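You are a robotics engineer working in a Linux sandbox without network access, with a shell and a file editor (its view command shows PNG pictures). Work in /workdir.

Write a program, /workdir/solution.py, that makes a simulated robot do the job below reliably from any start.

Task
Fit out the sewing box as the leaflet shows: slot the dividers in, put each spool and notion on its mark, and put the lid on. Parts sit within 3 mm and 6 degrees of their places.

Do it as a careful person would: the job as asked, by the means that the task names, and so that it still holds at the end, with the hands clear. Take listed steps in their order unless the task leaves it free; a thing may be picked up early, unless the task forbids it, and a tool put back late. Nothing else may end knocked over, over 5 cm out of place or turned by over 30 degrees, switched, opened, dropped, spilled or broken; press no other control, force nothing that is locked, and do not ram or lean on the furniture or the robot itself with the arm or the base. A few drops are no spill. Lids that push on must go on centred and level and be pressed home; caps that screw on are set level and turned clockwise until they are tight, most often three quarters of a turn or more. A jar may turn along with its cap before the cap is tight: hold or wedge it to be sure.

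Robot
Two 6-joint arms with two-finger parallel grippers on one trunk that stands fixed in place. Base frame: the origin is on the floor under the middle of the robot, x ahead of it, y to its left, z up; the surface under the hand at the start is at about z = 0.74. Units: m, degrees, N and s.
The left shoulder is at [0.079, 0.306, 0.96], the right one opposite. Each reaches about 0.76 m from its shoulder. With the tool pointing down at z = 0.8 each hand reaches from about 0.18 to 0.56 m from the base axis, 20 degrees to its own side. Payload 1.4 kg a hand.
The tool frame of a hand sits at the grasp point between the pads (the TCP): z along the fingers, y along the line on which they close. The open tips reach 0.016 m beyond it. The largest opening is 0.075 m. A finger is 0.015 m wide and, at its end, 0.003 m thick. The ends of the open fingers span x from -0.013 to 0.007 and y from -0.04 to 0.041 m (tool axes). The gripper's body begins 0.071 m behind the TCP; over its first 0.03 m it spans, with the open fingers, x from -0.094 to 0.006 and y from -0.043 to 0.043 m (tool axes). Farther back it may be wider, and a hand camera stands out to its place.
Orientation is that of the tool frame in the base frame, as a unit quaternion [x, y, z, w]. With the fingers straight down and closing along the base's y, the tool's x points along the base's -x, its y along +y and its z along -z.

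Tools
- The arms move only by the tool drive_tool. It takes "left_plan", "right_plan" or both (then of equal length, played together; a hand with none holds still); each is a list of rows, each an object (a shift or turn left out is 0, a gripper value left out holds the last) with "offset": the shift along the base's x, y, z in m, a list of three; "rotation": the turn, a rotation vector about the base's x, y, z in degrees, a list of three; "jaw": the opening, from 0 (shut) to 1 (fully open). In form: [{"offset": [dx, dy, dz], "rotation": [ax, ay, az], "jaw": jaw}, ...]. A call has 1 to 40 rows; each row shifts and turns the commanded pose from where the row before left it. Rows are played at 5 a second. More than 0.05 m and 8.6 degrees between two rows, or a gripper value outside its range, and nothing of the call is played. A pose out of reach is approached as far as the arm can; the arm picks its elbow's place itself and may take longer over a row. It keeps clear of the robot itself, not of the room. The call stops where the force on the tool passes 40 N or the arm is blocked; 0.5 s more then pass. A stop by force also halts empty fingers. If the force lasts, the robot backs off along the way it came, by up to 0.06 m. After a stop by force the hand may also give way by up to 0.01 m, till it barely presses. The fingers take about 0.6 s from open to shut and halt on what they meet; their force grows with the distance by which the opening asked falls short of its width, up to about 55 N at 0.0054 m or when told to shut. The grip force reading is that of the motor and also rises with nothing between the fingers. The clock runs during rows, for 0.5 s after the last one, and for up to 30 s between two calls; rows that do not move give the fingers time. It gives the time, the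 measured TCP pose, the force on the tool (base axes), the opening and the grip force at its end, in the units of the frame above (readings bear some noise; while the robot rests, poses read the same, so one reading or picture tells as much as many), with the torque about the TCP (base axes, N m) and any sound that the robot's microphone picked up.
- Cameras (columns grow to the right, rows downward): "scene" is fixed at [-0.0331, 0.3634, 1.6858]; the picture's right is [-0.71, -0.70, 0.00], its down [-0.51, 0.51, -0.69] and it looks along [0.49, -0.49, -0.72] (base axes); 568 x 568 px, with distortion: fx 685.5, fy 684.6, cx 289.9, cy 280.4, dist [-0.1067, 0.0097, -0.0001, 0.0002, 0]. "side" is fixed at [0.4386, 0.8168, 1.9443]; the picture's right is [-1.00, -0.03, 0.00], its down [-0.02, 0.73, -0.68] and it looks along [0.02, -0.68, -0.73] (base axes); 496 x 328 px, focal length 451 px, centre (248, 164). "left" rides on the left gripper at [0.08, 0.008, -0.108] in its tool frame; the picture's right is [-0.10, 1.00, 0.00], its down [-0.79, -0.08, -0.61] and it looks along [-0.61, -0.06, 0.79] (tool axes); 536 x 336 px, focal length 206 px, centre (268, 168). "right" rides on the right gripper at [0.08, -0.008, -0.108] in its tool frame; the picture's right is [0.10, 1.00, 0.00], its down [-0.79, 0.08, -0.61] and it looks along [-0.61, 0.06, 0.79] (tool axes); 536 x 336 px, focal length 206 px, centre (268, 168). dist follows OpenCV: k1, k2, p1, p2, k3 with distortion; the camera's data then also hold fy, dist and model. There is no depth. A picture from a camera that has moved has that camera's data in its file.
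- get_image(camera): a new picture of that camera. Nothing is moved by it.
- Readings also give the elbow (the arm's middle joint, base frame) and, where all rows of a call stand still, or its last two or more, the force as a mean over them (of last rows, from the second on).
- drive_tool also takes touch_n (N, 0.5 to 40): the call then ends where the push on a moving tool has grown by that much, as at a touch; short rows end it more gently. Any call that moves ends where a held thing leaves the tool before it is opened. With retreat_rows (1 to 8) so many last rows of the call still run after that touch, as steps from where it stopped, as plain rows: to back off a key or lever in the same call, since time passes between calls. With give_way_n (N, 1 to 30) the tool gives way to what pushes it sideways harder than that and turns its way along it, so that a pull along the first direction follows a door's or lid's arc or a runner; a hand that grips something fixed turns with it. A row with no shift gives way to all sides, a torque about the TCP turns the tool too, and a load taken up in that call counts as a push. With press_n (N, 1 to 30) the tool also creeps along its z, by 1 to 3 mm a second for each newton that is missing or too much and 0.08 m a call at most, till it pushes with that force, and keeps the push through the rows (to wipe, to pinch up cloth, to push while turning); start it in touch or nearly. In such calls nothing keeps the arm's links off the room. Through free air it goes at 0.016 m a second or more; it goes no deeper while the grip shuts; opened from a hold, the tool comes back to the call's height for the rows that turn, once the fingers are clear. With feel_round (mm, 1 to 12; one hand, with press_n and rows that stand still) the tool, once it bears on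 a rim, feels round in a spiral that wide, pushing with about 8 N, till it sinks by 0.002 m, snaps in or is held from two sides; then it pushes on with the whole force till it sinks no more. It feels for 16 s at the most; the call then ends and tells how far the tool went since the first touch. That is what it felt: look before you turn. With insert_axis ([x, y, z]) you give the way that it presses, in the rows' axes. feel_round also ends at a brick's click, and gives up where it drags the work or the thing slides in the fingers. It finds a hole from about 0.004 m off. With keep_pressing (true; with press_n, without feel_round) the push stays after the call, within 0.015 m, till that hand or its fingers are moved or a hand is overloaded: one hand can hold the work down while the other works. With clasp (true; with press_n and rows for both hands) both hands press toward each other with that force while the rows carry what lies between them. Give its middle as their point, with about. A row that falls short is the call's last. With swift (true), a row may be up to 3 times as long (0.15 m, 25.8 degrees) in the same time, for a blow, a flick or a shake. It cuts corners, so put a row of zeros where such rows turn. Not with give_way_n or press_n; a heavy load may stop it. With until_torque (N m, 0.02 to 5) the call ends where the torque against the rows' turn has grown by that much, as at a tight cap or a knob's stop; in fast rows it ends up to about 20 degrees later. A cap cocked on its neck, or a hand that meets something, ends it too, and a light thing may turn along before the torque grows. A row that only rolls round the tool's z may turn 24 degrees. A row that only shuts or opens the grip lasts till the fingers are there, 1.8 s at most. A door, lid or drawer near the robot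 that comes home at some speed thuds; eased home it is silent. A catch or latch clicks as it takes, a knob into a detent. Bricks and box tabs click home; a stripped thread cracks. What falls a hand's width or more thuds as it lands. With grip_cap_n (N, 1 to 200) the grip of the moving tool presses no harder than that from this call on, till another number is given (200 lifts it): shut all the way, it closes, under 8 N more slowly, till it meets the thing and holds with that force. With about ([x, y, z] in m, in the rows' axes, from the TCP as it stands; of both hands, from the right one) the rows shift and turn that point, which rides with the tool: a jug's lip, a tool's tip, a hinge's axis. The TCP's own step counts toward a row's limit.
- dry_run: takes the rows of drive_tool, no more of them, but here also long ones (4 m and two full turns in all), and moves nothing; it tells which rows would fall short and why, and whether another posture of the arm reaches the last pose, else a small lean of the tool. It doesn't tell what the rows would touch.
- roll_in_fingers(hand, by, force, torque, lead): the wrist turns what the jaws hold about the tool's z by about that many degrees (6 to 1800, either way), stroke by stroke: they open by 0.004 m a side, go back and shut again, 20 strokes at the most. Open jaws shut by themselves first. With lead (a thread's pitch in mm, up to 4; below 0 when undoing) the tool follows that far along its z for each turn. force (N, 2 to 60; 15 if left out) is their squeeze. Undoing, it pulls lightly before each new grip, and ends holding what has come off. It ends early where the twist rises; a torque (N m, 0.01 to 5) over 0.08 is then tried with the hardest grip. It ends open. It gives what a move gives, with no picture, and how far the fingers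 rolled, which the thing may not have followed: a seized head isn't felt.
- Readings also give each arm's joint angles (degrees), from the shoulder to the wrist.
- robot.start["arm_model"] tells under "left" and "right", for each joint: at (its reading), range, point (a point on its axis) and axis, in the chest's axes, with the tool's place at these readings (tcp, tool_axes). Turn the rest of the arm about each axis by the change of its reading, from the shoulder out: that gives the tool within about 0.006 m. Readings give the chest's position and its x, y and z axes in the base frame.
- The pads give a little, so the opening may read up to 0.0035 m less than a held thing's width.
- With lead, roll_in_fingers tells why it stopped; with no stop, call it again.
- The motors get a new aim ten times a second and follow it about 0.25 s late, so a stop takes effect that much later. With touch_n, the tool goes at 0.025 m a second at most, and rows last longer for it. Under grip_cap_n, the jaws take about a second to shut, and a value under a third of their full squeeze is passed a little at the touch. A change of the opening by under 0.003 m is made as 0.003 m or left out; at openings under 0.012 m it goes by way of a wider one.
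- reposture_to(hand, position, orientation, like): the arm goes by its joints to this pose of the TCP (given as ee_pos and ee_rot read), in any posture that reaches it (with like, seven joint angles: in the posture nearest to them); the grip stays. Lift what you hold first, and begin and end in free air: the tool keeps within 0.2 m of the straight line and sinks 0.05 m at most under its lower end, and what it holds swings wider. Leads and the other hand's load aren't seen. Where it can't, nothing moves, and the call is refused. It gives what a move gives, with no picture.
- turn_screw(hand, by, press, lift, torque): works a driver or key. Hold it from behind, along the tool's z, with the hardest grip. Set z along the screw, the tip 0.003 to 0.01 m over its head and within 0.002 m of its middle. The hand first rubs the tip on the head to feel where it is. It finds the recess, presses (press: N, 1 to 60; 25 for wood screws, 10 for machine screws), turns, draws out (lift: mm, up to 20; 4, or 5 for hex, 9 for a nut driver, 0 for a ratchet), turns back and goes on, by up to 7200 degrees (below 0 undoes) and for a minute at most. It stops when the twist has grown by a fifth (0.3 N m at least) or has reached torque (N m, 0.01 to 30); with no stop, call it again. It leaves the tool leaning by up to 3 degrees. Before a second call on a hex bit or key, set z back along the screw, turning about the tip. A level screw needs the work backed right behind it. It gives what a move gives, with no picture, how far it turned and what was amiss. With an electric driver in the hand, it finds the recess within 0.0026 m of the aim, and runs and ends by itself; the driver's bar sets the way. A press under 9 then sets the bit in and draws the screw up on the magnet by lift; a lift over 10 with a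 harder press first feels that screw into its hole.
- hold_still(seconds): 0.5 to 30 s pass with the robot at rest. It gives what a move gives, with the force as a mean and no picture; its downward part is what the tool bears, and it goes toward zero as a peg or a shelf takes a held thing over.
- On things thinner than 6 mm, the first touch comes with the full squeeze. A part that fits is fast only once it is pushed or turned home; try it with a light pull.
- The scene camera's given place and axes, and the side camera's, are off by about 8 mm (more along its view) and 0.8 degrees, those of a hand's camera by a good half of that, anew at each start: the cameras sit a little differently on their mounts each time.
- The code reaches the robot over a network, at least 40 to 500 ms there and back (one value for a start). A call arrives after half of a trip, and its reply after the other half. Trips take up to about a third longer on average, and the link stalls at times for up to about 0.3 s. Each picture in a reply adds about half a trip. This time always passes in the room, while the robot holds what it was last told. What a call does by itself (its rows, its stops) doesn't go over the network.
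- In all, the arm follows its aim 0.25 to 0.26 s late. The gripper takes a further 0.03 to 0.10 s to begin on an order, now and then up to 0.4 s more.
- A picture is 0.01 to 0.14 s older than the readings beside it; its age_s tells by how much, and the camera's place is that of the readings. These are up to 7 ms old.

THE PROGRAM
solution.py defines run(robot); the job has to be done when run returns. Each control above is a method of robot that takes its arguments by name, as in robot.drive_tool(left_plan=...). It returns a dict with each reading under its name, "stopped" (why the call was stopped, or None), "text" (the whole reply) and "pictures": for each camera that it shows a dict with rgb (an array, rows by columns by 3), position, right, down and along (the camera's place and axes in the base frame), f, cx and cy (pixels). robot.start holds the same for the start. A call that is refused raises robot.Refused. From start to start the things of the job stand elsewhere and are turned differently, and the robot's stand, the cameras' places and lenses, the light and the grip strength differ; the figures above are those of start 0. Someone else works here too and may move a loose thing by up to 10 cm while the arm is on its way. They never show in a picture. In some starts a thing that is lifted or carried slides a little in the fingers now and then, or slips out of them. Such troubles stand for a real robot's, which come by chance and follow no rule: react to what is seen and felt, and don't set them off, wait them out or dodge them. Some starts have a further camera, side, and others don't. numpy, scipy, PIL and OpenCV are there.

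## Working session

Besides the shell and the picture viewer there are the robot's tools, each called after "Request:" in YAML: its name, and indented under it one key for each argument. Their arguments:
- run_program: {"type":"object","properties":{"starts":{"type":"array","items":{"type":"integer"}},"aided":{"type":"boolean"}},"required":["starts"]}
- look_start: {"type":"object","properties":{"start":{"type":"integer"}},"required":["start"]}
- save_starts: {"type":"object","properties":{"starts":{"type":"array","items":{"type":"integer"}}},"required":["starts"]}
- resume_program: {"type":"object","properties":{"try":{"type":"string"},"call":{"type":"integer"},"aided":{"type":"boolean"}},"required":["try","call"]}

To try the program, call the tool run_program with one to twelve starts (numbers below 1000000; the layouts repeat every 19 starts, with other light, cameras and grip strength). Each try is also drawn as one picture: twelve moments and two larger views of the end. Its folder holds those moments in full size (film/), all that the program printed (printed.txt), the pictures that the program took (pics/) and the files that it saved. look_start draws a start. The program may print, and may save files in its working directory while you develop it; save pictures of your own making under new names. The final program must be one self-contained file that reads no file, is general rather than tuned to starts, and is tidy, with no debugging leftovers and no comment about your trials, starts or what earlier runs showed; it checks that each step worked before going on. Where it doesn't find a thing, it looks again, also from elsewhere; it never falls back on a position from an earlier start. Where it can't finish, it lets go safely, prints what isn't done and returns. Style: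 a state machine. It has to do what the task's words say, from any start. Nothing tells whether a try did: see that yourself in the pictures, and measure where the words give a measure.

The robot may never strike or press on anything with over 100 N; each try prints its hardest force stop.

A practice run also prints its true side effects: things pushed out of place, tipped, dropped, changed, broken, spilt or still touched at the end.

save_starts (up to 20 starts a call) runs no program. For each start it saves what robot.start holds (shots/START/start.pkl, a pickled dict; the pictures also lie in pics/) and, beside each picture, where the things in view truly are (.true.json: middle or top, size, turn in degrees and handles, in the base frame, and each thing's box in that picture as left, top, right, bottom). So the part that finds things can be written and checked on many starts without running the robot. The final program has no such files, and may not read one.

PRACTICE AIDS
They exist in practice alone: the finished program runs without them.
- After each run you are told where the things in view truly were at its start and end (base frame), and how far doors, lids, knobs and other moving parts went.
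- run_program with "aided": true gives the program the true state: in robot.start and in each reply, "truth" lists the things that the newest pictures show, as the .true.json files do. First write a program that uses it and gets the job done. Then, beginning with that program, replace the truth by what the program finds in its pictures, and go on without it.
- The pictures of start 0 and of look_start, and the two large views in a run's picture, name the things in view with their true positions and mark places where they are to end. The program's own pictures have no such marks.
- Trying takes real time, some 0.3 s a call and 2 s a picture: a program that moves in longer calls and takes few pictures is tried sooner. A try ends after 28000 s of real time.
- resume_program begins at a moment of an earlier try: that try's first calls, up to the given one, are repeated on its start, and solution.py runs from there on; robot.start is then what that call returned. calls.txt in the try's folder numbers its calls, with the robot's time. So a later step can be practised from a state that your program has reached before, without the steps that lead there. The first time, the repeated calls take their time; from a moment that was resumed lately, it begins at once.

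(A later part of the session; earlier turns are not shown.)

```bash
cd /workdir; wc -l src/*.py; cat src/s8_job.py
```

```text
   161 src/s0_geom.py
   126 src/s1_solid.py
    52 src/s1a_paint.py
    95 src/s2_shapes.py
   190 src/s3_model.py
   247 src/s4_vision.py
   140 src/s5_robot.py
   232 src/s6_scene.py
   387 src/s7_plan.py
   504 src/s8_job.py
  2134 total
# --------------------------------------------------------------------- job

# Pairs of poses (x, y, z, heading, tilt), left and right, that overlook the workplace.
SURVEY = [((300, 60, 950, 0, 8), (300, -380, 950, 0, 8)),
          ((450, 80, 930, 0, 25), (380, -330, 900, 50, 15)),
          ((380, 150, 900, 50, 15), (460, -450, 930, -15, 25)),
          ((440, 290, 930, 0, 25), (460, -150, 930, 0, 25)),
          ((360, 300, 900, -55, 15), (380, -200, 900, -55, 15)),
          ((300, 320, 950, 0, 8), (300, -130, 950, 0, 8))]
SECOND_LOOK = [((270, 230, 930, 0, -12), (270, -470, 930, -20, -12)),
               ((290, 0, 930, -35, -10), (400, -500, 920, -45, 15)),
               ((400, 300, 920, 40, 10), (270, -230, 930, 0, -12)),
               ((480, 150, 910, -45, 25), (480, -330, 910, 0, 25))]
MOST_MOVES = 9
MOST_TRIES = 6
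PRESS_FORCE = 25


class State(enum.Enum):
    (SURVEY, CHOOSE, SEARCH, APPROACH, GRASP, CARRY, SET_DOWN, REGRIP, LINE_UP, INSERT, EASE_IN,
     LOWER, RELEASE, CHECK, DROPPED, REVIEW, PRESS, FINISH, DONE) = range(19)


class Job:
    """The state machine: each state is a method that returns the next state."""

    def __init__(self, robot):
        belief = Belief()
        self.rig = Rig(robot, belief)
        self.scene = Scene(self.rig, belief)
        self.planner = Planner(self.scene)
        self.todo = list(self.planner.seats)
        self.given_up = []
        self.attempts, self.searches = Counter(), Counter()
        self.move = self.goal = self.origin = self.held_width = None
        self.wanted, self.watchers = [], []
        self.tries = 0
        self.reviewed = self.pressed = False

    def run(self):
        state = State.SURVEY
        while state is not State.DONE:
            LOG.state(self, state)  # DEV
            state = getattr(self, state.name.lower())()

    # -- helpers

    def overlook(self, poses, widths):
        """Take both hands to a pair of poses and take their pictures."""
        goals = {arm: tool_pose(pose[:3], pose[3] * DEG, pose[4] * DEG)
                 for arm, pose in zip(self.rig.arms, poses)}
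        self.rig.travel(goals, dict.fromkeys(goals, widths))
        return [self.rig.picture(arm) for arm in self.rig.arms]

    def has_load(self):
        return self.move.arm.width > self.held_width - min(3.0, self.held_width / 2)

    def goal_pose(self):
        return self.scene.box.pose() @ self.goal if self.move.final else self.goal

    def load_at(self, height, step=np.eye(4)):
        """The tool's pose with the held thing at a height above its goal, and a step aside."""
        return raised(self.goal_pose() @ step, height) @ inverse(self.move.thing.local)

    def steer_load(self, height, speed=12.0):
        return self.rig.steer(self.move.arm, self.load_at(height), speed)

    def offsets(self, thing, goal):
        """How far the corners or the middle of a thing's foot are from their places at a goal."""
        if thing in self.scene.small:
            foot = carry(inverse(goal), np.r_[carry(goal, thing.solid.middle)[:2],
                                              carry(goal, thing.solid.points)[:, 2].min()])[None]
        else:
            foot = np.array([(-1, -1, 0), (-1, 1, 0), (1, -1, 0), (1, 1, 0)]) * thing.solid.high
        return (carry(thing.pose(), foot) - carry(goal, foot)) @ about(2, yaw_of(goal))

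    def load_offsets(self):
        return self.offsets(self.move.thing, self.goal_pose())

    def is_centred(self, tolerance):
        return (abs(self.load_offsets()[:, :2]) < tolerance).all()

    def centre_load(self, height, tolerance):
        """Steer the held thing over its goal until the joint readings agree."""
        for _ in range(4):
            if not self.steer_load(height) or self.is_centred(tolerance):
                break
        LOG('   centred', self.load_offsets()[[0, -1]].ravel())  # DEV

    def watch(self, touched=False):
        """Look at the held thing and the box; gives the next state if either is lost or has moved."""
        thing, arm = self.move[:2]
        box, before = self.scene.box, self.scene.box.pose()
        if not self.has_load():
            return State.DROPPED
        twist = 0.03 if thing in self.scene.dividers else 0.2
        thing.loosen((0.7, 0.03, 1.2) if touched else (0.3, 0.03, 0.5), (twist, 2 if touched else 0.7, twist))
        if not self.move.final:
            self.scene.look(self.watchers, [thing])
            return None
        if touched:
            box.loosen((1, 1, 0), (0, 0, 0.5))
        self.scene.look(self.watchers, (thing, box))
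        if box.local is not None and np.linalg.norm(box.pose()[:3, 3] - before[:3, 3]) < 15:
            LOG('   seen', self.load_offsets()[[0, -1]].ravel(), arm.force)  # DEV
            return None
        self.rig.steer(arm, raised(arm.pose(), 70), 25)
        if box.local is None:
            self.scene.relocate(box, [self.rig.picture(watcher) for watcher in self.watchers])
        return State.CARRY

    def call_watcher(self, tool):
        """Bring the other hand's camera to look on from the side."""
        arm, other = self.move.arm, self.rig.other(self.move.arm)
        pose = self.planner.viewpoint(other, self.goal_pose(), arm, tool)
        self.watchers = [arm]
        if pose is not None and self.rig.travel({other: pose}, {other: FULL_OPEN}):
            self.watchers.append(other)
        LOG('   watcher', pose is not None and (pose @ other.mount)[:3, 3] - self.goal_pose()[:3, 3])  # DEV

    def back_off(self, tool):
        """Give up a grasp and remember that it failed."""
        arm = self.move.arm
        self.planner.failures.append((arm, tool))
        self.rig.steer(arm, lifted(arm.pose()), 25)
        return State.CHOOSE

    def let_go(self, width):
        """Open the hand, and take the thing to rest where it was held."""
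        thing, arm = self.move[:2]
        scene, pose, goal = self.scene, thing.pose(), self.goal_pose()
        self.rig.jaws(arm, width)
        arm.held = None
        if not self.move.final:
            turn = about(2, yaw_of(pose @ inverse(goal))) @ goal[:3, :3]
            scene.settle(thing, scene.rested(thing.solid, carry(pose, thing.solid.middle), turn))
        elif thing is scene.lid:
            thing.put(pose, (1, 1, 2), 1, scene.box)
        else:
            shift = carry(pose, thing.solid.middle) - carry(goal, thing.solid.middle)
            lean = 0.4 if thing in (scene.tin, scene.tape, scene.cushion) else 1.5
            thing.put(shifted(goal, shift * (1, 1, 0)), (1, 1, 0.3), (lean, lean, 1), scene.box)

    def ground_load(self):
        """A thing that bears on the floor is as far along the line of sight as the floor is."""
        thing, arm = self.move[:2]
        sight = thing.centre() - (arm.pose() @ arm.mount)[:3, 3]
        step = -sight / sight[2] * self.load_offsets()[:, 2].mean()
        thing.local = inverse(arm.pose()) @ shifted(thing.pose(), step)

    def try_again(self):
        """Lift the held thing off its seat; after many tries it is put aside instead."""
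        thing, arm = self.move[:2]
        self.tries += 1
        self.rig.relax(arm)
        self.steer_load(self.planner.seats[thing].mouth + 6)
        self.scene.box.loosen((1, 1, 0), (0, 0, 0.5))
        if self.tries < MOST_TRIES:
            return State.LINE_UP
        self.planner.failures.append((arm, self.load_at(0)))
        self.move = self.move._replace(goals=[])
        return State.CARRY

    def is_seated(self, thing, slack=0.0):
        """Whether a thing is seen to be at its place in the box."""
        if thing not in self.scene.known() or self.scene.box.local is None:
            return False
        pose = inverse(self.scene.box.pose() @ self.planner.seats[thing].pose) @ thing.pose()
        shift = carry(pose, thing.solid.middle) - thing.solid.middle
        lean = lean_of(pose)
        if self.planner.reversible(thing):
            lean = min(lean, np.pi - lean)
        LOG('   misfit', thing.name, shift, '%.1f deg' % (lean / DEG), '%.1f' % (wrap(2 * yaw_of(pose)) / 2 / DEG))  # DEV
        if thing in self.scene.small:
            return np.linalg.norm(shift) < 1.8 + slack and lean < (4 + 2 * slack) * DEG
        highest = shift[2] + abs(pose[2, :2]) @ thing.solid.high[:2]
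        # The slots and the lip guide what is down in them, so the height tells the most.
        aside = 4 if thing is self.scene.lid else 2.5
        return (np.linalg.norm(shift[:2]) < aside + slack / 2 and shift[2] < 2.2 + slack and highest < 3.2 + slack
                and lean < 5 * DEG and abs(pose[0, 1]) < 3 * DEG)

    # -- states

    def survey(self):
        """Calibrate the arms on the board and find all things."""
        views = []
        for number, poses in enumerate(SURVEY):
            views += self.overlook(poses, 0 if number % 2 else FULL_OPEN)
        if self.scene.find_board(views) < 0.35:
            print('The project board was not found.')
            return State.FINISH
        self.scene.find_all(views)
        return State.CHOOSE

    def choose(self):
        """Decide on the next move."""
        scene, planner = self.scene, self.planner
        needed = [scene.box, *self.todo]
        needed += [scene.rack] * any(thing.holder is scene.rack for thing in needed)
        missing = [thing for thing in needed if thing.local is None]
        self.wanted = [thing for thing in missing if self.searches[thing] < 3]
        if self.wanted:
            return State.SEARCH
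        if scene.box in missing or scene.box in self.given_up:
            return State.FINISH
        self.given_up += [thing for thing in self.todo if thing not in scene.known()]
        self.todo = [thing for thing in self.todo if thing not in self.given_up]
        if not self.todo or self.todo == [scene.lid] and not all(
                self.is_seated(thing, 4) for thing in self.given_up):
            return State.FINISH
        thing = self.todo[0] if planner.box_is_handy() else scene.box
        if thing is scene.lid and not self.reviewed:
            return State.REVIEW
        self.attempts[thing] += 1
        allowed = MOST_MOVES * (3 if thing is scene.box else 1)
        self.move = planner.move_for(thing) if self.attempts[thing] <= allowed else None
        if self.move is None:
            self.given_up.append(thing)
            return State.CHOOSE
        return State.APPROACH

    def search(self):
        """Look over the whole workplace for the things that are lost."""
        scene, views = self.scene, []
        self.searches.update(self.wanted)
        for arm in self.rig.arms:
            self.rig.go_home(arm)
        for tour in (SURVEY, SECOND_LOOK):
            for poses in tour:
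                views += self.overlook(poses, FULL_OPEN)
            fit(scene.belief, views, scene.known(), scene.known() + scene.fingers, (6, 4, 2))
            for thing in self.wanted:
                if thing.local is None:
                    scene.relocate(thing, views)
            if all(thing.local is not None for thing in self.wanted):
                break
        return State.CHOOSE

    def approach(self):
        """Bring the open hand round the thing, looking on the way down."""
        thing, arm, grip, opening = self.move[:4]
        planned = thing.pose()
        self.rig.go_home(self.rig.other(arm))
        if not self.rig.travel({arm: raised(planned @ grip.pose, 55)}, {arm: opening}):
            return self.back_off(planned @ grip.pose)
        for height in (22, 0, None):
            thing.loosen((1, 1, 0), (0, 0, 1))
            self.scene.look([arm], [thing])
            if thing not in self.scene.known() or abs(thing.pose() - planned)[:3, :3].max() > 0.25 \
                    or np.linalg.norm(thing.pose()[:3, 3] - planned[:3, 3]) > 12:
                self.rig.steer(arm, lifted(arm.pose()), 25)
                return State.CHOOSE
            if height is not None and not self.rig.steer(arm, raised(thing.pose() @ grip.pose, height)):
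                return self.back_off(planned @ grip.pose)
        return State.GRASP

    def grasp(self):
        """Close the hand, lift the thing and see how it sits."""
        thing, arm, grip, opening = self.move[:4]
        self.origin, self.tries, self.pressed = thing.pose(), 0, False
        tool = self.origin @ grip.pose
        for _ in range(3):
            if np.linalg.norm(tool[:3, 3] - arm.pose()[:3, 3]) > 1.3:
                self.rig.steer(arm, tool)
        LOG('   grasp miss', tool[:3, 3] - arm.pose()[:3, 3])  # DEV
        seat = self.planner.seats.get(thing)
        self.rig.jaws(arm, 0, seat.force if seat else 200)
        self.held_width = arm.width
        LOG('   width', arm.width, grip.width, self.rig.reply[arm.name + '_grip_force'])  # DEV
        if not max(grip.width - 6, 1.5) < arm.width < grip.width + 3:
            self.rig.jaws(arm, opening)
            thing.loosen((5, 5, 0.5), (2, 2, 10))
            if self.held_width < 1.5:
                thing.local = thing.holder = None
            return self.back_off(tool)
        # The pads centre what they hold, and turn a divider flat to them.
        off = inverse(arm.pose()) @ thing.pose() @ grip.pose
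        if thing in self.scene.dividers:
            off, doubt = frame(off[:3, 3], about(1, rotvec(off[:3, :3])[1])), (0.5, 2, 0.5)
        else:
            doubt = (1.5, 2, 2)
        local = shifted(off, (0, -off[1, 3], 0)) @ inverse(grip.pose)
        thing.put(arm.pose() @ local, (2, 0.3, 2), doubt, arm)
        arm.held, self.watchers = thing, [arm]
        self.rig.steer(arm, raised(arm.pose(), 30), 8)
        if self.has_load():
            self.rig.steer(arm, lifted(arm.pose(), carry(local, thing.solid.points)), 20)
        if not self.has_load():
            return State.DROPPED
        self.scene.look([arm], [thing])
        return State.CARRY

    def carry(self):
        """Take the thing to above its goal, or to a free spot if that cannot be reached."""
        thing, arm = self.move[:2]
        scene, planner, other = self.scene, self.planner, self.rig.other(arm)
        self.rig.go_home(other)
        self.watchers = [arm]
        self.goal = planner.goal_for(self.move) if scene.box.local is not None else None
        if self.goal is None:
            self.move = self.move._replace(goals=planner.spare_spots(thing), final=False)
            self.goal = planner.goal_for(self.move)
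        if self.goal is None or self.tries > MOST_TRIES + 3:
            self.move, self.goal = self.move._replace(final=False), self.origin
        height = 25 + (planner.seats[thing].mouth if self.move.final else 20)
        arrived = self.rig.travel({arm: self.load_at(height)}, speed=25)
        if not self.has_load():
            return State.DROPPED
        if not arrived and self.goal is not self.origin:
            planner.failures.append((arm, self.load_at(0)))
            self.tries += 1
            return State.CARRY
        thing.loosen((1.5, 0.2, 1.5), (0.3, 2, 0.3))
        if self.move.final and thing not in scene.small:
            self.call_watcher(self.load_at(0))
        return State.LINE_UP if self.move.final else State.SET_DOWN

    def set_down(self):
        """Lower the thing onto a free spot until it bears on it."""
        thing, arm = self.move[:2]
        for height in (10, -2):
            if trouble := self.watch():
                return trouble
            if self.goal is not self.origin and not self.planner.is_free(thing, self.goal):
                return State.CARRY
            hanging = arm.force[2]
            self.steer_load(height, 8)
        for height in (-3.5, -5):
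            if arm.force[2] < hanging + 1.2:
                self.steer_load(height)
        LOG('   set down', self.load_offsets()[[0, -1]].ravel(), arm.force, hanging)  # DEV
        return State.REGRIP if thing in self.scene.dividers else State.RELEASE

    def regrip(self):
        """Take a new grip on a standing divider, between fingers that keep it from toppling."""
        thing, arm = self.move[:2]
        self.attempts[thing] += 1
        move = self.planner.regrip(thing, arm) if self.attempts[thing] < MOST_MOVES else None
        if move is None or thing is not self.todo[0] or not self.planner.box_is_handy():
            return State.RELEASE
        self.steer_load(0)
        self.let_go(move.opening)
        self.move = move
        self.rig.steer(arm, thing.pose() @ move.grip.pose, 4)
        return State.GRASP

    def line_up(self):
        """Bring the thing exactly over its seat."""
        seat = self.planner.seats[self.move.thing]
        for step in range(5):
            if trouble := self.watch():
                return trouble
            if self.is_centred(np.array(seat.tolerance) * (1.2 + step / 4)) \
                    and self.load_offsets()[:, 2].max() < seat.mouth + 9:
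                break
            self.centre_load(seat.mouth + 5, seat.tolerance)
        return State.INSERT

    def insert(self):
        """Let the thing down into the mouth of its seat, circling a little to find the way."""
        thing, arm = self.move[:2]
        seat = self.planner.seats[thing]
        if thing in self.scene.small:
            sway = np.array([0.7, 0.7, 0]) * min(self.tries, 3)
        else:
            sway = np.array([1.5 if thing is self.scene.lid else 0.6, 1.5, 1 / thing.solid.high[0]])
            sway *= 1 + min(self.tries, 3) / 3
        shares = np.linspace(0, 1, 36 if sway.any() else 6)[1:, None]
        swings = sway * np.sin(np.pi * shares) ** 0.5 * np.sin(2 * np.pi * shares * (3, 4, 2.5))
        self.rig.glide(arm, [self.load_at(seat.mouth + 2 - 12 * share, flat(x, y, 0, yaw))
                             for (share,), (x, y, yaw) in zip(shares, swings)])
        if trouble := self.watch(True):
            return trouble
        heights = self.load_offsets()[:, 2]
        if heights.max() < seat.mouth - (6.5 if thing in self.scene.dividers else 3):
            return State.LOWER
        if thing in self.scene.dividers and np.ptp(heights) > 1.5:
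            return State.EASE_IN
        return self.try_again()

    def ease_in(self):
        """One end of a divider is in its slot: press toward that end and sweep the other one in."""
        thing, arm = self.move[:2]
        mouth, half = self.planner.seats[thing].mouth, thing.solid.high[0]
        offsets = self.load_offsets()
        side = 1 if offsets[-1, 2] < offsets[0, 2] else -1
        shares = np.linspace(0, 1, 37)[1:]
        ends = np.c_[3 * np.sin(np.pi * shares) ** 0.5 * np.sin(6 * np.pi * shares),
                     np.interp(shares, (0.12, 1), (9, -2))]
        self.rig.glide(arm, [self.load_at(mouth - 8, frame(
            (2 * side, y / 2, z / 2), about(2, -side * y / 2 / half) @ about(1, side * z / 2 / half)))
            for y, z in ends])
        if trouble := self.watch(True):
            return trouble
        return State.LOWER if self.load_offsets()[:, 2].max() < mouth - 5 else self.try_again()

    def lower(self):
        """Take the thing all the way down, without forcing it."""
        thing, arm = self.move[:2]
        if thing is not self.scene.lid:
            self.steer_load(9, 6)
            if self.load_offsets()[:, 2].max() > 14:
                return self.try_again()
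        for depth in (2, 4, 6, 9):
            tolerance = (0.7 if thing in self.scene.small else 1.1) + depth / 6
            if thing in self.scene.small and not (depth > 2 and self.is_centred(1.0)):
                self.centre_load(3, 0.6)
            self.steer_load(-depth, 6)
            if trouble := self.watch(True):
                return trouble
            if thing is self.scene.cushion and arm.force[2] > 1.7 and self.load_offsets()[0, 2] < 5:
                self.ground_load()
            offsets = self.load_offsets()
            height = offsets[:, 2].mean()
            if height > 6 or abs(offsets[:, :2]).max() > 5:
                break
            if height < (3 if depth > 2 or arm.force[2] > 2 else 1.3) and self.is_centred(tolerance):
                return State.RELEASE
        return State.RELEASE if thing is self.scene.lid and height < 6 else self.try_again()

    def release(self):
        """Let go and draw the hand back."""
        arm, grip = self.move[1:3]
        self.let_go(grip.width + (6 if self.move.final else 14))
        self.rig.steer(arm, raised(arm.pose(), 20), 5)
        self.rig.steer(arm, raised(arm.pose(), 30))
        self.rig.jaws(arm, FULL_OPEN)
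        return State.CHECK

    def check(self):
        """See where the thing has come to rest."""
        thing, scene = self.move.thing, self.scene
        if scene.box.local is not None:
            scene.box.loosen((0.5, 0.5, 0), (0, 0, 0.3))
        open_box = self.move.final and thing is not scene.lid
        scene.look(self.watchers, (thing, scene.box) if open_box else (thing,))
        if self.move.final and self.is_seated(thing, 0.2 * min(self.attempts[thing] - 1, 3)):
            self.todo.remove(thing)
            if thing.holder is None:
                thing.put(thing.pose(), 0.5, 0.5, scene.box)
        elif self.move.final and thing is scene.lid and not self.pressed and self.is_seated(thing, 3.5):
            return State.PRESS
        return State.CHOOSE

    def press(self):
        """Press home a lid that stands proud, with the shut fingers on its knob."""
        lid, arm = self.move[:2]
        self.pressed = True
        tool = self.planner.pressing_pose(arm, lid)
        self.rig.go_home(self.rig.other(arm))
        if tool is not None and self.rig.travel({arm: raised(tool, 15)}, {arm: 0}):
            for _ in range(2):
                self.rig.steer(arm, raised(tool, 3), 6)
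            push = [raised(arm.aim, -depth) for depth in range(2, 72, 2)]
            self.rig.play({arm: push}, rest=0, touch_n=PRESS_FORCE)
            LOG('   pressed', arm.pose()[:3, 3] - tool[:3, 3], arm.force)  # DEV
            self.rig.relax(arm)
            self.rig.steer(arm, raised(tool, 40))
        self.rig.jaws(arm, FULL_OPEN)
        self.call_watcher(arm.pose())
        self.scene.box.loosen((4, 4, 0), (0, 0, 2))
        lid.loosen((0.5, 0.5, 2), (1, 1, 0.5))
        return State.CHECK

    def review(self):
        """Look over everything in the box once more before the lid goes on."""
        scene, arm = self.scene, self.rig.right
        parts = [thing for thing in self.planner.seats if thing is not scene.lid]
        self.rig.go_home(self.rig.left)
        for thing in parts:
            if thing.local is not None:
                thing.loosen((0.7, 0.7, 0.2), 0.5)
        for heading in (0, 70):
            if scene.box.local is not None and self.rig.travel(
                    {arm: tool_pose(scene.box.pose()[:3, 3] + 95 * UP, heading * DEG)}, {arm: FULL_OPEN}):
                scene.look([arm], [scene.box, *parts])
        amiss = [thing for thing in parts if not self.is_seated(thing, 0.8)]
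        self.given_up = [thing for thing in self.given_up if thing in amiss]
        self.todo = [thing for thing in amiss if thing not in self.given_up] + [scene.lid]
        self.reviewed = len(self.todo) == 1
        return State.CHOOSE

    def dropped(self):
        """The thing has left the hand: see where it went."""
        thing, arm = self.move[:2]
        print(f'The {thing.name} slipped out of the fingers.')
        arm.held = thing.holder = thing.local = None
        self.rig.relax(arm)
        self.rig.jaws(arm, FULL_OPEN)
        self.rig.steer(arm, lifted(arm.pose()), 25)
        self.scene.relocate(thing, self.scene.look(self.watchers))
        return State.CHOOSE

    def finish(self):
        """Leave the hands empty and clear, and tell what is not done."""
        for arm in self.rig.arms:
            self.rig.go_home(arm)
        undone = [thing.name for thing in self.planner.seats if thing in self.todo + self.given_up]
        print('Not done: ' + ', '.join(undone) if undone else 'The sewing box is fitted out and closed.')
        return State.DONE


def run(robot):
    Job(robot).run()
```

```bash
cd /workdir; cat src/s5_robot.py src/s6_scene.py
```

```text
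# ------------------------------------------------------------------ moving

ROW_SHIFT, ROW_TURN = 35.0, 8.0 * DEG
FULL_OPEN = 75.0
CLEAR_HEIGHT = TABLE + 75
# How far each joint trails its command once it slides.
FRICTION = np.array([0.16, 0.36, 0.14, 0.12, 0.26, 0.19]) * DEG


def eased(pose_at, speed=ROW_SHIFT):
    """Poses along a path over [0, 1], in the fewest rows that start and end gently."""
    turn = ROW_TURN * min(speed / 12, 1)
    for count in itertools.count(1):
        poses = [pose_at((1 - np.cos(np.pi * k / count)) / 2) for k in range(count + 1)]
        if all(np.linalg.norm(b[:3, 3] - a[:3, 3]) < speed
               and np.trace(a[:3, :3].T @ b[:3, :3]) > 1 + 2 * np.cos(turn)
               for a, b in zip(poses, poses[1:])):
            return poses[1:]


def lifted(tool, load=None):
    """The pose straight above, at which the hand and a load (points) clear everything."""
    points = HAND_CORNERS if load is None else np.vstack([HAND_CORNERS, load])
    x, _, z = carry(tool, points).T
    return raised(tool, max(0, (np.interp(x, (185, 215), (875, CLEAR_HEIGHT)) - z).max()))


def in_rows(start, path):
    """A path with every step that is too long for one row divided."""
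    rows = []
    for a, b in zip([start] + path, path):
        count = int(max(np.linalg.norm(b[:3, 3] - a[:3, 3]) / 45,
                        np.linalg.norm(rotvec(a[:3, :3].T @ b[:3, :3])) / (8.4 * DEG))) + 1
        rows += [between(a, b, (k + 1) / count) for k in range(count)]
    return rows


class Rig:
    """The robot: its two arms, their cameras and the plain ways to move them."""

    def __init__(self, robot, belief):
        self.robot = robot
        self.arms = [Arm(name, belief, robot.start) for name in ('left', 'right')]
        self.left, self.right = self.arms

    def other(self, arm):
        return self.left if arm is self.right else self.right

    def picture(self, arm):
        reply = self.robot.get_image(camera=arm.name)
        return View(reply['pictures'][arm.name], arm, self.arms)

    def play(self, paths, widths=None, rest=4, **options):
        """Drive arms through commanded poses and let them rest; false if stopped."""
        paths = {arm: in_rows(arm.aim, path) for arm, path in paths.items()}
        length = max(map(len, paths.values())) + rest
        for first in range(0, length, 40):
            plans, aims = {}, {arm: arm.aim for arm in paths}
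            for arm, path in paths.items():
                rows = plans[arm.name + '_plan'] = []
                for k in range(first, min(first + 40, length)):
                    last = aims[arm]
                    aims[arm] = pose = path[k] if k < len(path) else last
                    rows.append({'offset': ((pose[:3, 3] - last[:3, 3]) / 1000).tolist(),
                                 'rotation': (rotvec(pose[:3, :3] @ last[:3, :3].T) / DEG).tolist()})
                if widths and arm in widths:
                    rows[0]['jaw'] = float(np.clip(widths[arm] / FULL_OPEN, 0, 1))
            try:
                reply = self.robot.drive_tool(**plans, **options)
            except self.robot.Refused:
                return False
            self.reply = reply  # DEV
            stopped = reply['stopped'] or 'out of reach' in reply['text']
            for arm in self.arms:
                arm.read(reply)
            for arm in paths:
                arm.aim = arm.pose_read(reply) if stopped else aims[arm]
            if stopped:
                return False
        return True

    def travel(self, goals, widths=None, speed=ROW_SHIFT):
        """Take arms up, over everything and down to true poses."""
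        paths = {arm: self.route(arm, pose, speed) for arm, pose in goals.items()}
        for arm in goals:
            arm.sag = arm.sag * (arm.held is not None)
        return None not in paths.values() and self.play(paths, widths)

    @staticmethod
    def route(arm, pose, speed):
        load = None if arm.held is None else carry(arm.held.local, arm.held.solid.points)
        here = arm.pose()
        ends = [arm.joints_for(p) for p in (lifted(here, load), lifted(pose, load), pose)]
        if any(joints is None for joints in ends[1:]):
            return None
        first, last, goal = ends
        first = arm.joints if first is None else first

        def over(share):
            joints = first + share * (last - first)
            true = arm.pose(joints)
            return raised(chain(arm.shoulder, joints)[0], lifted(true, load)[2, 3] - true[2, 3])

        goal = chain(arm.shoulder, goal)[0]
        return (eased(lambda s: between(arm.aim, over(0), s), speed / 1.5) + eased(over, speed)
                + eased(lambda s: between(over(1), goal, s), speed / 1.5))

    def glide(self, arm, poses):
        """Follow true poses closely, leading each joint by its friction and its sag."""
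        path, last, lead = [], arm.joints, 0
        for pose in poses:
            joints = arm.joints_for(pose)
            if joints is None:
                return False
            lead, last = np.clip(lead + 1.5 * (joints - last), -FRICTION, FRICTION), joints
            path.append(chain(arm.shoulder, joints + lead + arm.sag)[0])
        if not self.play({arm: path}, rest=3):
            return False
        arm.sag = arm.sag + 0.35 * np.clip(last - arm.joints, -DEG, DEG)
        return True

    def steer(self, arm, pose, speed=12.0):
        """Move straight to a true pose nearby."""
        start = arm.pose()
        return self.glide(arm, eased(lambda s: between(start, pose, s), speed))

    def relax(self, arm):
        """Stop pressing: bring the command back to where the tool is."""
        start, end = arm.aim, chain(arm.shoulder, arm.joints)[0]
        arm.sag = np.zeros(6)
        return self.play({arm: eased(lambda s: between(start, end, s), 12)}, rest=1)

    def jaws(self, arm, width, force=200):
        return self.play({arm: []}, {arm: width}, rest=4 if width else 6, grip_cap_n=force)

    def go_home(self, arm):
        if np.linalg.norm(arm.pose()[:3, 3] - arm.home[:3, 3]) > 40:
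            self.travel({arm: arm.home})


# ------------------------------------------------------------------- scene

WORKPLACE = np.array([[170.0, -700.0], [730.0, 410.0]])


def turns(count, tip=0.0, span=360):
    """Orientations tipped about y and then turned evenly about the vertical."""
    return [about(2, k * span / count * DEG) @ about(1, tip * DEG) for k in range(count)]


class Scene:
    """The things of the job, and the ways to find them and to keep track of them."""

    def __init__(self, rig, belief):
        self.rig, self.belief = rig, belief
        stands, topples = turns(1), turns(16, 90) + turns(1, 180)
        flats = [turn @ about(0, np.pi / 2) for turn in turns(36)]
        self.board = Thing('board', BOARD, belief)
        self.box = Thing('box', BOX, belief, 'liner walnut', turns(36))
        self.lid = Thing('lid', LID, belief, 'patch walnut', turns(18, span=180))
        self.rack = Thing('rack', RACK, belief, 'beech', turns(36))
        self.dividers = [Thing(name, solid, belief, 'beech', flats + turns(18, span=180), 0.4) for name, solid in (
            ('long divider', LONG_DIVIDER), ('first short divider', SHORT_DIVIDER),
            ('second short divider', SHORT_DIVIDER))]
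        for divider, (_, y) in zip(self.dividers, RACK_ROWS):
            divider.local, divider.holder = frame((0, y, 4)), self.rack
            belief.reset(divider.slot, spread((3, 1, 0.5), (1.5, 0.5, 1)))
        self.spools = {colour: Thing(colour + ' spool', spool(colour), belief, colour,
                                     stands + turns(8, 90, 180)) for colour in PEG_X}
        self.needles = Thing('needle case', NEEDLE_CASE, belief, 'purple', stands + topples)
        self.thimble = Thing('thimble', THIMBLE, belief, 'brass', stands + topples)
        self.tin = Thing('pin tin', TIN, belief, 'green', stands + topples)
        self.tape = Thing('measuring tape', TAPE, belief, 'tape', stands + turns(8, 90, 180))
        self.cushion = Thing('pincushion', CUSHION, belief, 'red', stands + topples, 0.36)
        self.small = [self.cushion, self.tin, self.tape, *self.spools.values(), self.needles,
                      self.thimble]
        self.all = [self.board, self.box, self.lid, self.rack, *self.dividers, *self.small]
        self.fingers = [(arm, k) for arm in rig.arms for k in (0, 1)]

    def known(self):
        return [thing for thing in self.all if thing.local is not None
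                and (not isinstance(thing.holder, Thing) or thing.holder.local is not None)]

    def ground(self, points, with_box=True):
        """Height of the table, of the board or of the box's floor under each point."""
        heights = np.full(len(points), TABLE)
        for thing, level in [(self.board, 8)] + [(self.box, FLOOR)] * with_box:
            if thing.local is not None and thing.holder is None:
                inside = (abs(carry(inverse(thing.local), points)[:, :2]) < thing.solid.high[:2]).all(1)
                heights[inside] = np.maximum(heights[inside], thing.local[2, 3] + level)
        return heights

    def rested(self, solid, place, turn):
        """The pose of a solid that is let down with its middle over a place."""
        pose = frame((*place[:2], TABLE), turn) @ frame(-solid.middle)
        points = carry(pose, solid.points)
        return shifted(pose, UP * (self.ground(points) - points[:, 2]).max())

    def edge_near(self, place, reach):
        """The outward direction of the board's edge, if it is within reach of a place."""
        local = carry(inverse(self.board.local), np.r_[place[:2], TABLE])[:2]
        beyond = abs(local) - BOARD.high[:2]
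        axis = beyond.argmax()
        if abs(beyond[axis]) < reach:
            return self.board.local[:3, axis] * np.sign(local[axis])
        return None

    def find_board(self, views):
        """Calibrate both arms on the board's edges; gives the share of them that was found."""
        green = []
        for view in views:
            pixels = view.grid(4)
            tones = tone(view.rgb[pixels[:, 1], pixels[:, 0]])
            pixels = pixels[(tones[:, 1] < -0.2) & (tones[:, 2] < -0.05) & (tones[:, 2] > tones[:, 1])]
            green.append(view.on_level(pixels[view.rays(pixels)[:, 2] < -0.6], TABLE + 8))
        green = np.vstack(green)
        if len(green) < 100:
            return 0.0
        middle = np.percentile(green[:, 0], 3) + BOARD.high[0], np.percentile(green[:, 1], [0.5, 99.5]).mean()
        self.board.put(flat(*middle, TABLE), (30, 40, 0.1), (0.02, 0.02, 2))
        return fit(self.belief, views, [self.board], [self.board, *self.fingers],
                   (60, 45, 30, 20, 12, 7, 4, 2), (0.8, 0.2))[self.board][1]

    def hints(self, thing, views, count=4):
        """The places where the pictures show most of a thing's colour unexplained."""
        cells = np.mgrid[WORKPLACE[0, 0]:WORKPLACE[1, 0]:5, WORKPLACE[0, 1]:WORKPLACE[1, 1]:5]
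        points = np.dstack([*cells, np.full_like(cells[0], TABLE + 22)])
        paints = np.array([PAINTS.index(paint) for paint in thing.paints.split()])[:, None, None]
        votes, voters = 0, 0.5
        for view in views:
            gain, seen = view.gain(points, (TONE_UP[paints] + TONE_SIDE[paints]) / 2, paints, 15)
            votes, voters = votes + np.maximum(gain.max(0) - 0.5, 0), voters + seen
        votes = cv2.GaussianBlur(votes / voters, (0, 0), thing.solid.radius / 15,
                                 borderType=cv2.BORDER_CONSTANT)
        places = []
        while len(places) < count and votes.max() > 0.04:
            places.append(points[np.unravel_index(votes.argmax(), votes.shape)])
            votes[np.linalg.norm(points - places[-1], axis=2) < thing.solid.radius + 15] = 0
        return places

    def sweep(self, solid, pose, views, span, steps):
        """Slide a pose over a grid; gives the best gain, its share per point, and the pose."""
        shifts = np.mgrid[-steps:steps + 1, -steps:steps + 1, 0:1].reshape(3, -1).T * span / max(steps, 1)
        total, count = 0, 10
        for view in views:
            points, tones, paints = view.template(solid, pose, 9 if steps > 3 else 18)
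            gain, seen = view.gain(points + shifts[:, None], tones, paints, 10)
            total, count = total + gain.sum(1), count + seen.sum(1)
        best = total.argmax()
        return total[best], total[best] / count[best], shifted(pose, shifts[best])

    def guesses(self, thing, place, views):
        """The likeliest resting poses of a thing near a place."""
        solid, rests = thing.solid, list(thing.rests)
        outward = self.edge_near(place, solid.radius + 5)
        if thing in self.small and outward is not None:
            rests += [rotation(np.cross(UP, outward) * lean * DEG) for lean in (13, 22)]
        span = 8 + 0.4 * solid.radius
        found = sorted((self.sweep(solid, self.rested(solid, place, turn), views, span, 6)
                        for turn in rests), key=lambda guess: -guess[0])
        poses = []
        for total, _, pose in found:
            if total > 0.6 * found[0][0] > 0 and len(poses) < 4 and all(
                    np.linalg.norm(rotvec(pose[:3, :3].T @ other[:3, :3])) > 35 * DEG for other in poses):
                poses.append(pose)
        return [max((self.sweep(solid, self.rested(solid, carry(pose, solid.middle),
                                                   about(2, yaw * DEG) @ pose[:3, :3]), views, span / 5, 3)
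                     for yaw in (-6, -3, 0, 3, 6)), key=lambda guess: guess[0])[2] for pose in poses]

    def settle(self, thing, pose):
        """Start a thing's estimate from a pose in which it should be at rest."""
        points = carry(pose, thing.solid.points)
        points = np.vstack([points + (x, y, 0) for x in (-4, 4) for y in (-4, 4)])
        level = np.ptp(self.ground(points, thing is not self.box)) < 2
        if thing in self.small:
            doubt = ((4, 4, 0.4), (1, 1, 10)) if level else ((4, 4, 2), (6, 6, 10))
        elif thing in self.dividers:
            doubt = (4, 4, 0.5), (1, 1, 5)
        else:
            doubt = ((4, 4, 0.2), (0.2, 0.2, 5)) if level else ((4, 4, 2), (2.5, 2.5, 5))
        thing.put(pose, *doubt)

    def locate(self, thing, views, places=None):
        """Search pictures for a thing, near some places or wherever its colour shows."""
        thing.local = thing.holder = None
        others = self.known()
        for view in views:
            view.stage(others)
            view.balance()
        before, trials = self.belief.snapshot(), []
        for place in self.hints(thing, views) if places is None else places:
            near = [view for view in views if view.within(view.project(place[None]), 8)[0]]
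            near = sorted(near, key=lambda view: np.linalg.norm(view.pose[:3, 3] - place))[:4]
            for pose in self.guesses(thing, place, near) if near else []:
                copies = [copy.copy(view) for view in near]
                self.settle(thing, pose)
                count, share = fit(self.belief, copies, others + [thing], [thing], (6, 4, 3, 2))[thing]
                total, gain, _ = self.sweep(thing.solid, thing.local, near, 0, 0)
                LOG.fine('   ', thing.name, place, thing.centre(), '%.0f' % (lean_of(thing.local) / DEG), np.array([count, share, total, gain]))  # DEV
                if count > 8 and gain > 0 and share + 0.3 * min(gain, 1) > 0.75:
                    trials.append((total * share ** 2 / len(near), thing.local))
                self.belief.restore(before)
        if trials:
            self.settle(thing, max(trials, key=lambda trial: trial[0])[1])
        return bool(trials)

    def find_all(self, views):
        """Search pictures for all things."""
        for thing in (self.box, self.lid, self.rack, *self.small):
            self.relocate(thing, views)
        return fit(self.belief, views, self.known(), self.known() + self.fingers, (5, 3, 2))

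    def look(self, arms, focus=()):
        """Take pictures and update what they show; things that seem to have gone are sought."""
        views = [self.rig.picture(arm) for arm in arms]
        known, before = self.known(), self.belief.snapshot()
        quality = fit(self.belief, views, known, known + self.fingers, (8, 5, 3, 2))
        doubtful = [thing for thing in known[1:] if quality[thing][0] > 10
                    and quality[thing][1] < (thing.crisp if thing in focus else 0.28)]
        LOG('     look', [(t.name, int(quality[t][0]), round(float(quality[t][1]), 2)) for t in known if t in doubtful or t in focus])  # DEV
        if doubtful:
            self.belief.restore(before)
            for view in views:
                view.wobble = np.zeros(6)
            still = [thing for thing in known if thing not in doubtful and thing.holder not in doubtful]
            fit(self.belief, views, still, still + self.fingers, (8, 5, 3, 2))
            for thing in doubtful:
                if thing in self.known() and (thing in focus or thing.holder is None):
                    self.follow(thing, views)
        return views

    def presence(self, thing, views):
        """How well a thing's colours show where it is believed to be: in all, and per point."""
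        for view in views:
            view.stage([other for other in self.known() if other is not thing])
        return self.sweep(thing.solid, thing.pose(), views, 0, 0)[:2]

    def follow(self, thing, views):
        """Try whether a thing has shifted a little or gone elsewhere, or only shows badly."""
        before = self.belief.snapshot()
        held = isinstance(thing.holder, Arm)
        total, gain = self.presence(thing, views)
        slid, tipped, slipped = ((6, 6, 0.1), (0.1, 0.1, 6)), ((6, 6, 3), (4, 4, 6)), ((6, 0.2, 6), (0.5, 8, 0.5))
        for doubt, reaches in itertools.product([slipped] if held else [slid, tipped],
                                                ((10, 7, 5, 3, 2), (20, 14, 10, 7, 5, 3, 2))):
            thing.loosen(*doubt)
            count, share = fit(self.belief, [copy.copy(view) for view in views], self.known(),
                               [thing], reaches)[thing]
            LOG('     follow', thing.name, int(count), round(share, 2), np.array([gain, total, self.presence(thing, views)[0]]))  # DEV
            if count > 10 and share > thing.crisp + 0.14 and self.presence(thing, views)[0] > total - 0.05 * abs(total):
                return
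            self.belief.restore(before)
        if not held:
            found = self.relocate(thing, views)
            if gain > 0.3 and not (found and self.presence(thing, views)[0] > 1.3 * total):
                self.belief.restore(before)
            LOG('     relocate', thing.name, found, thing.local is not None and thing.centre())  # DEV

    def relocate(self, thing, views):
        """Seek a thing that is not where it was; the rack with the dividers that it still holds."""
        if thing is not self.rack:
            found = self.locate(thing, views)
        else:
            thing.solid = rack([row for row, divider in zip(RACK_ROWS, self.dividers)
                                if divider.holder is thing])
            found = self.locate(thing, views)
            thing.solid = RACK
        if found:
            fit(self.belief, views, self.known(), [thing], (4, 3, 2))
        return found
```

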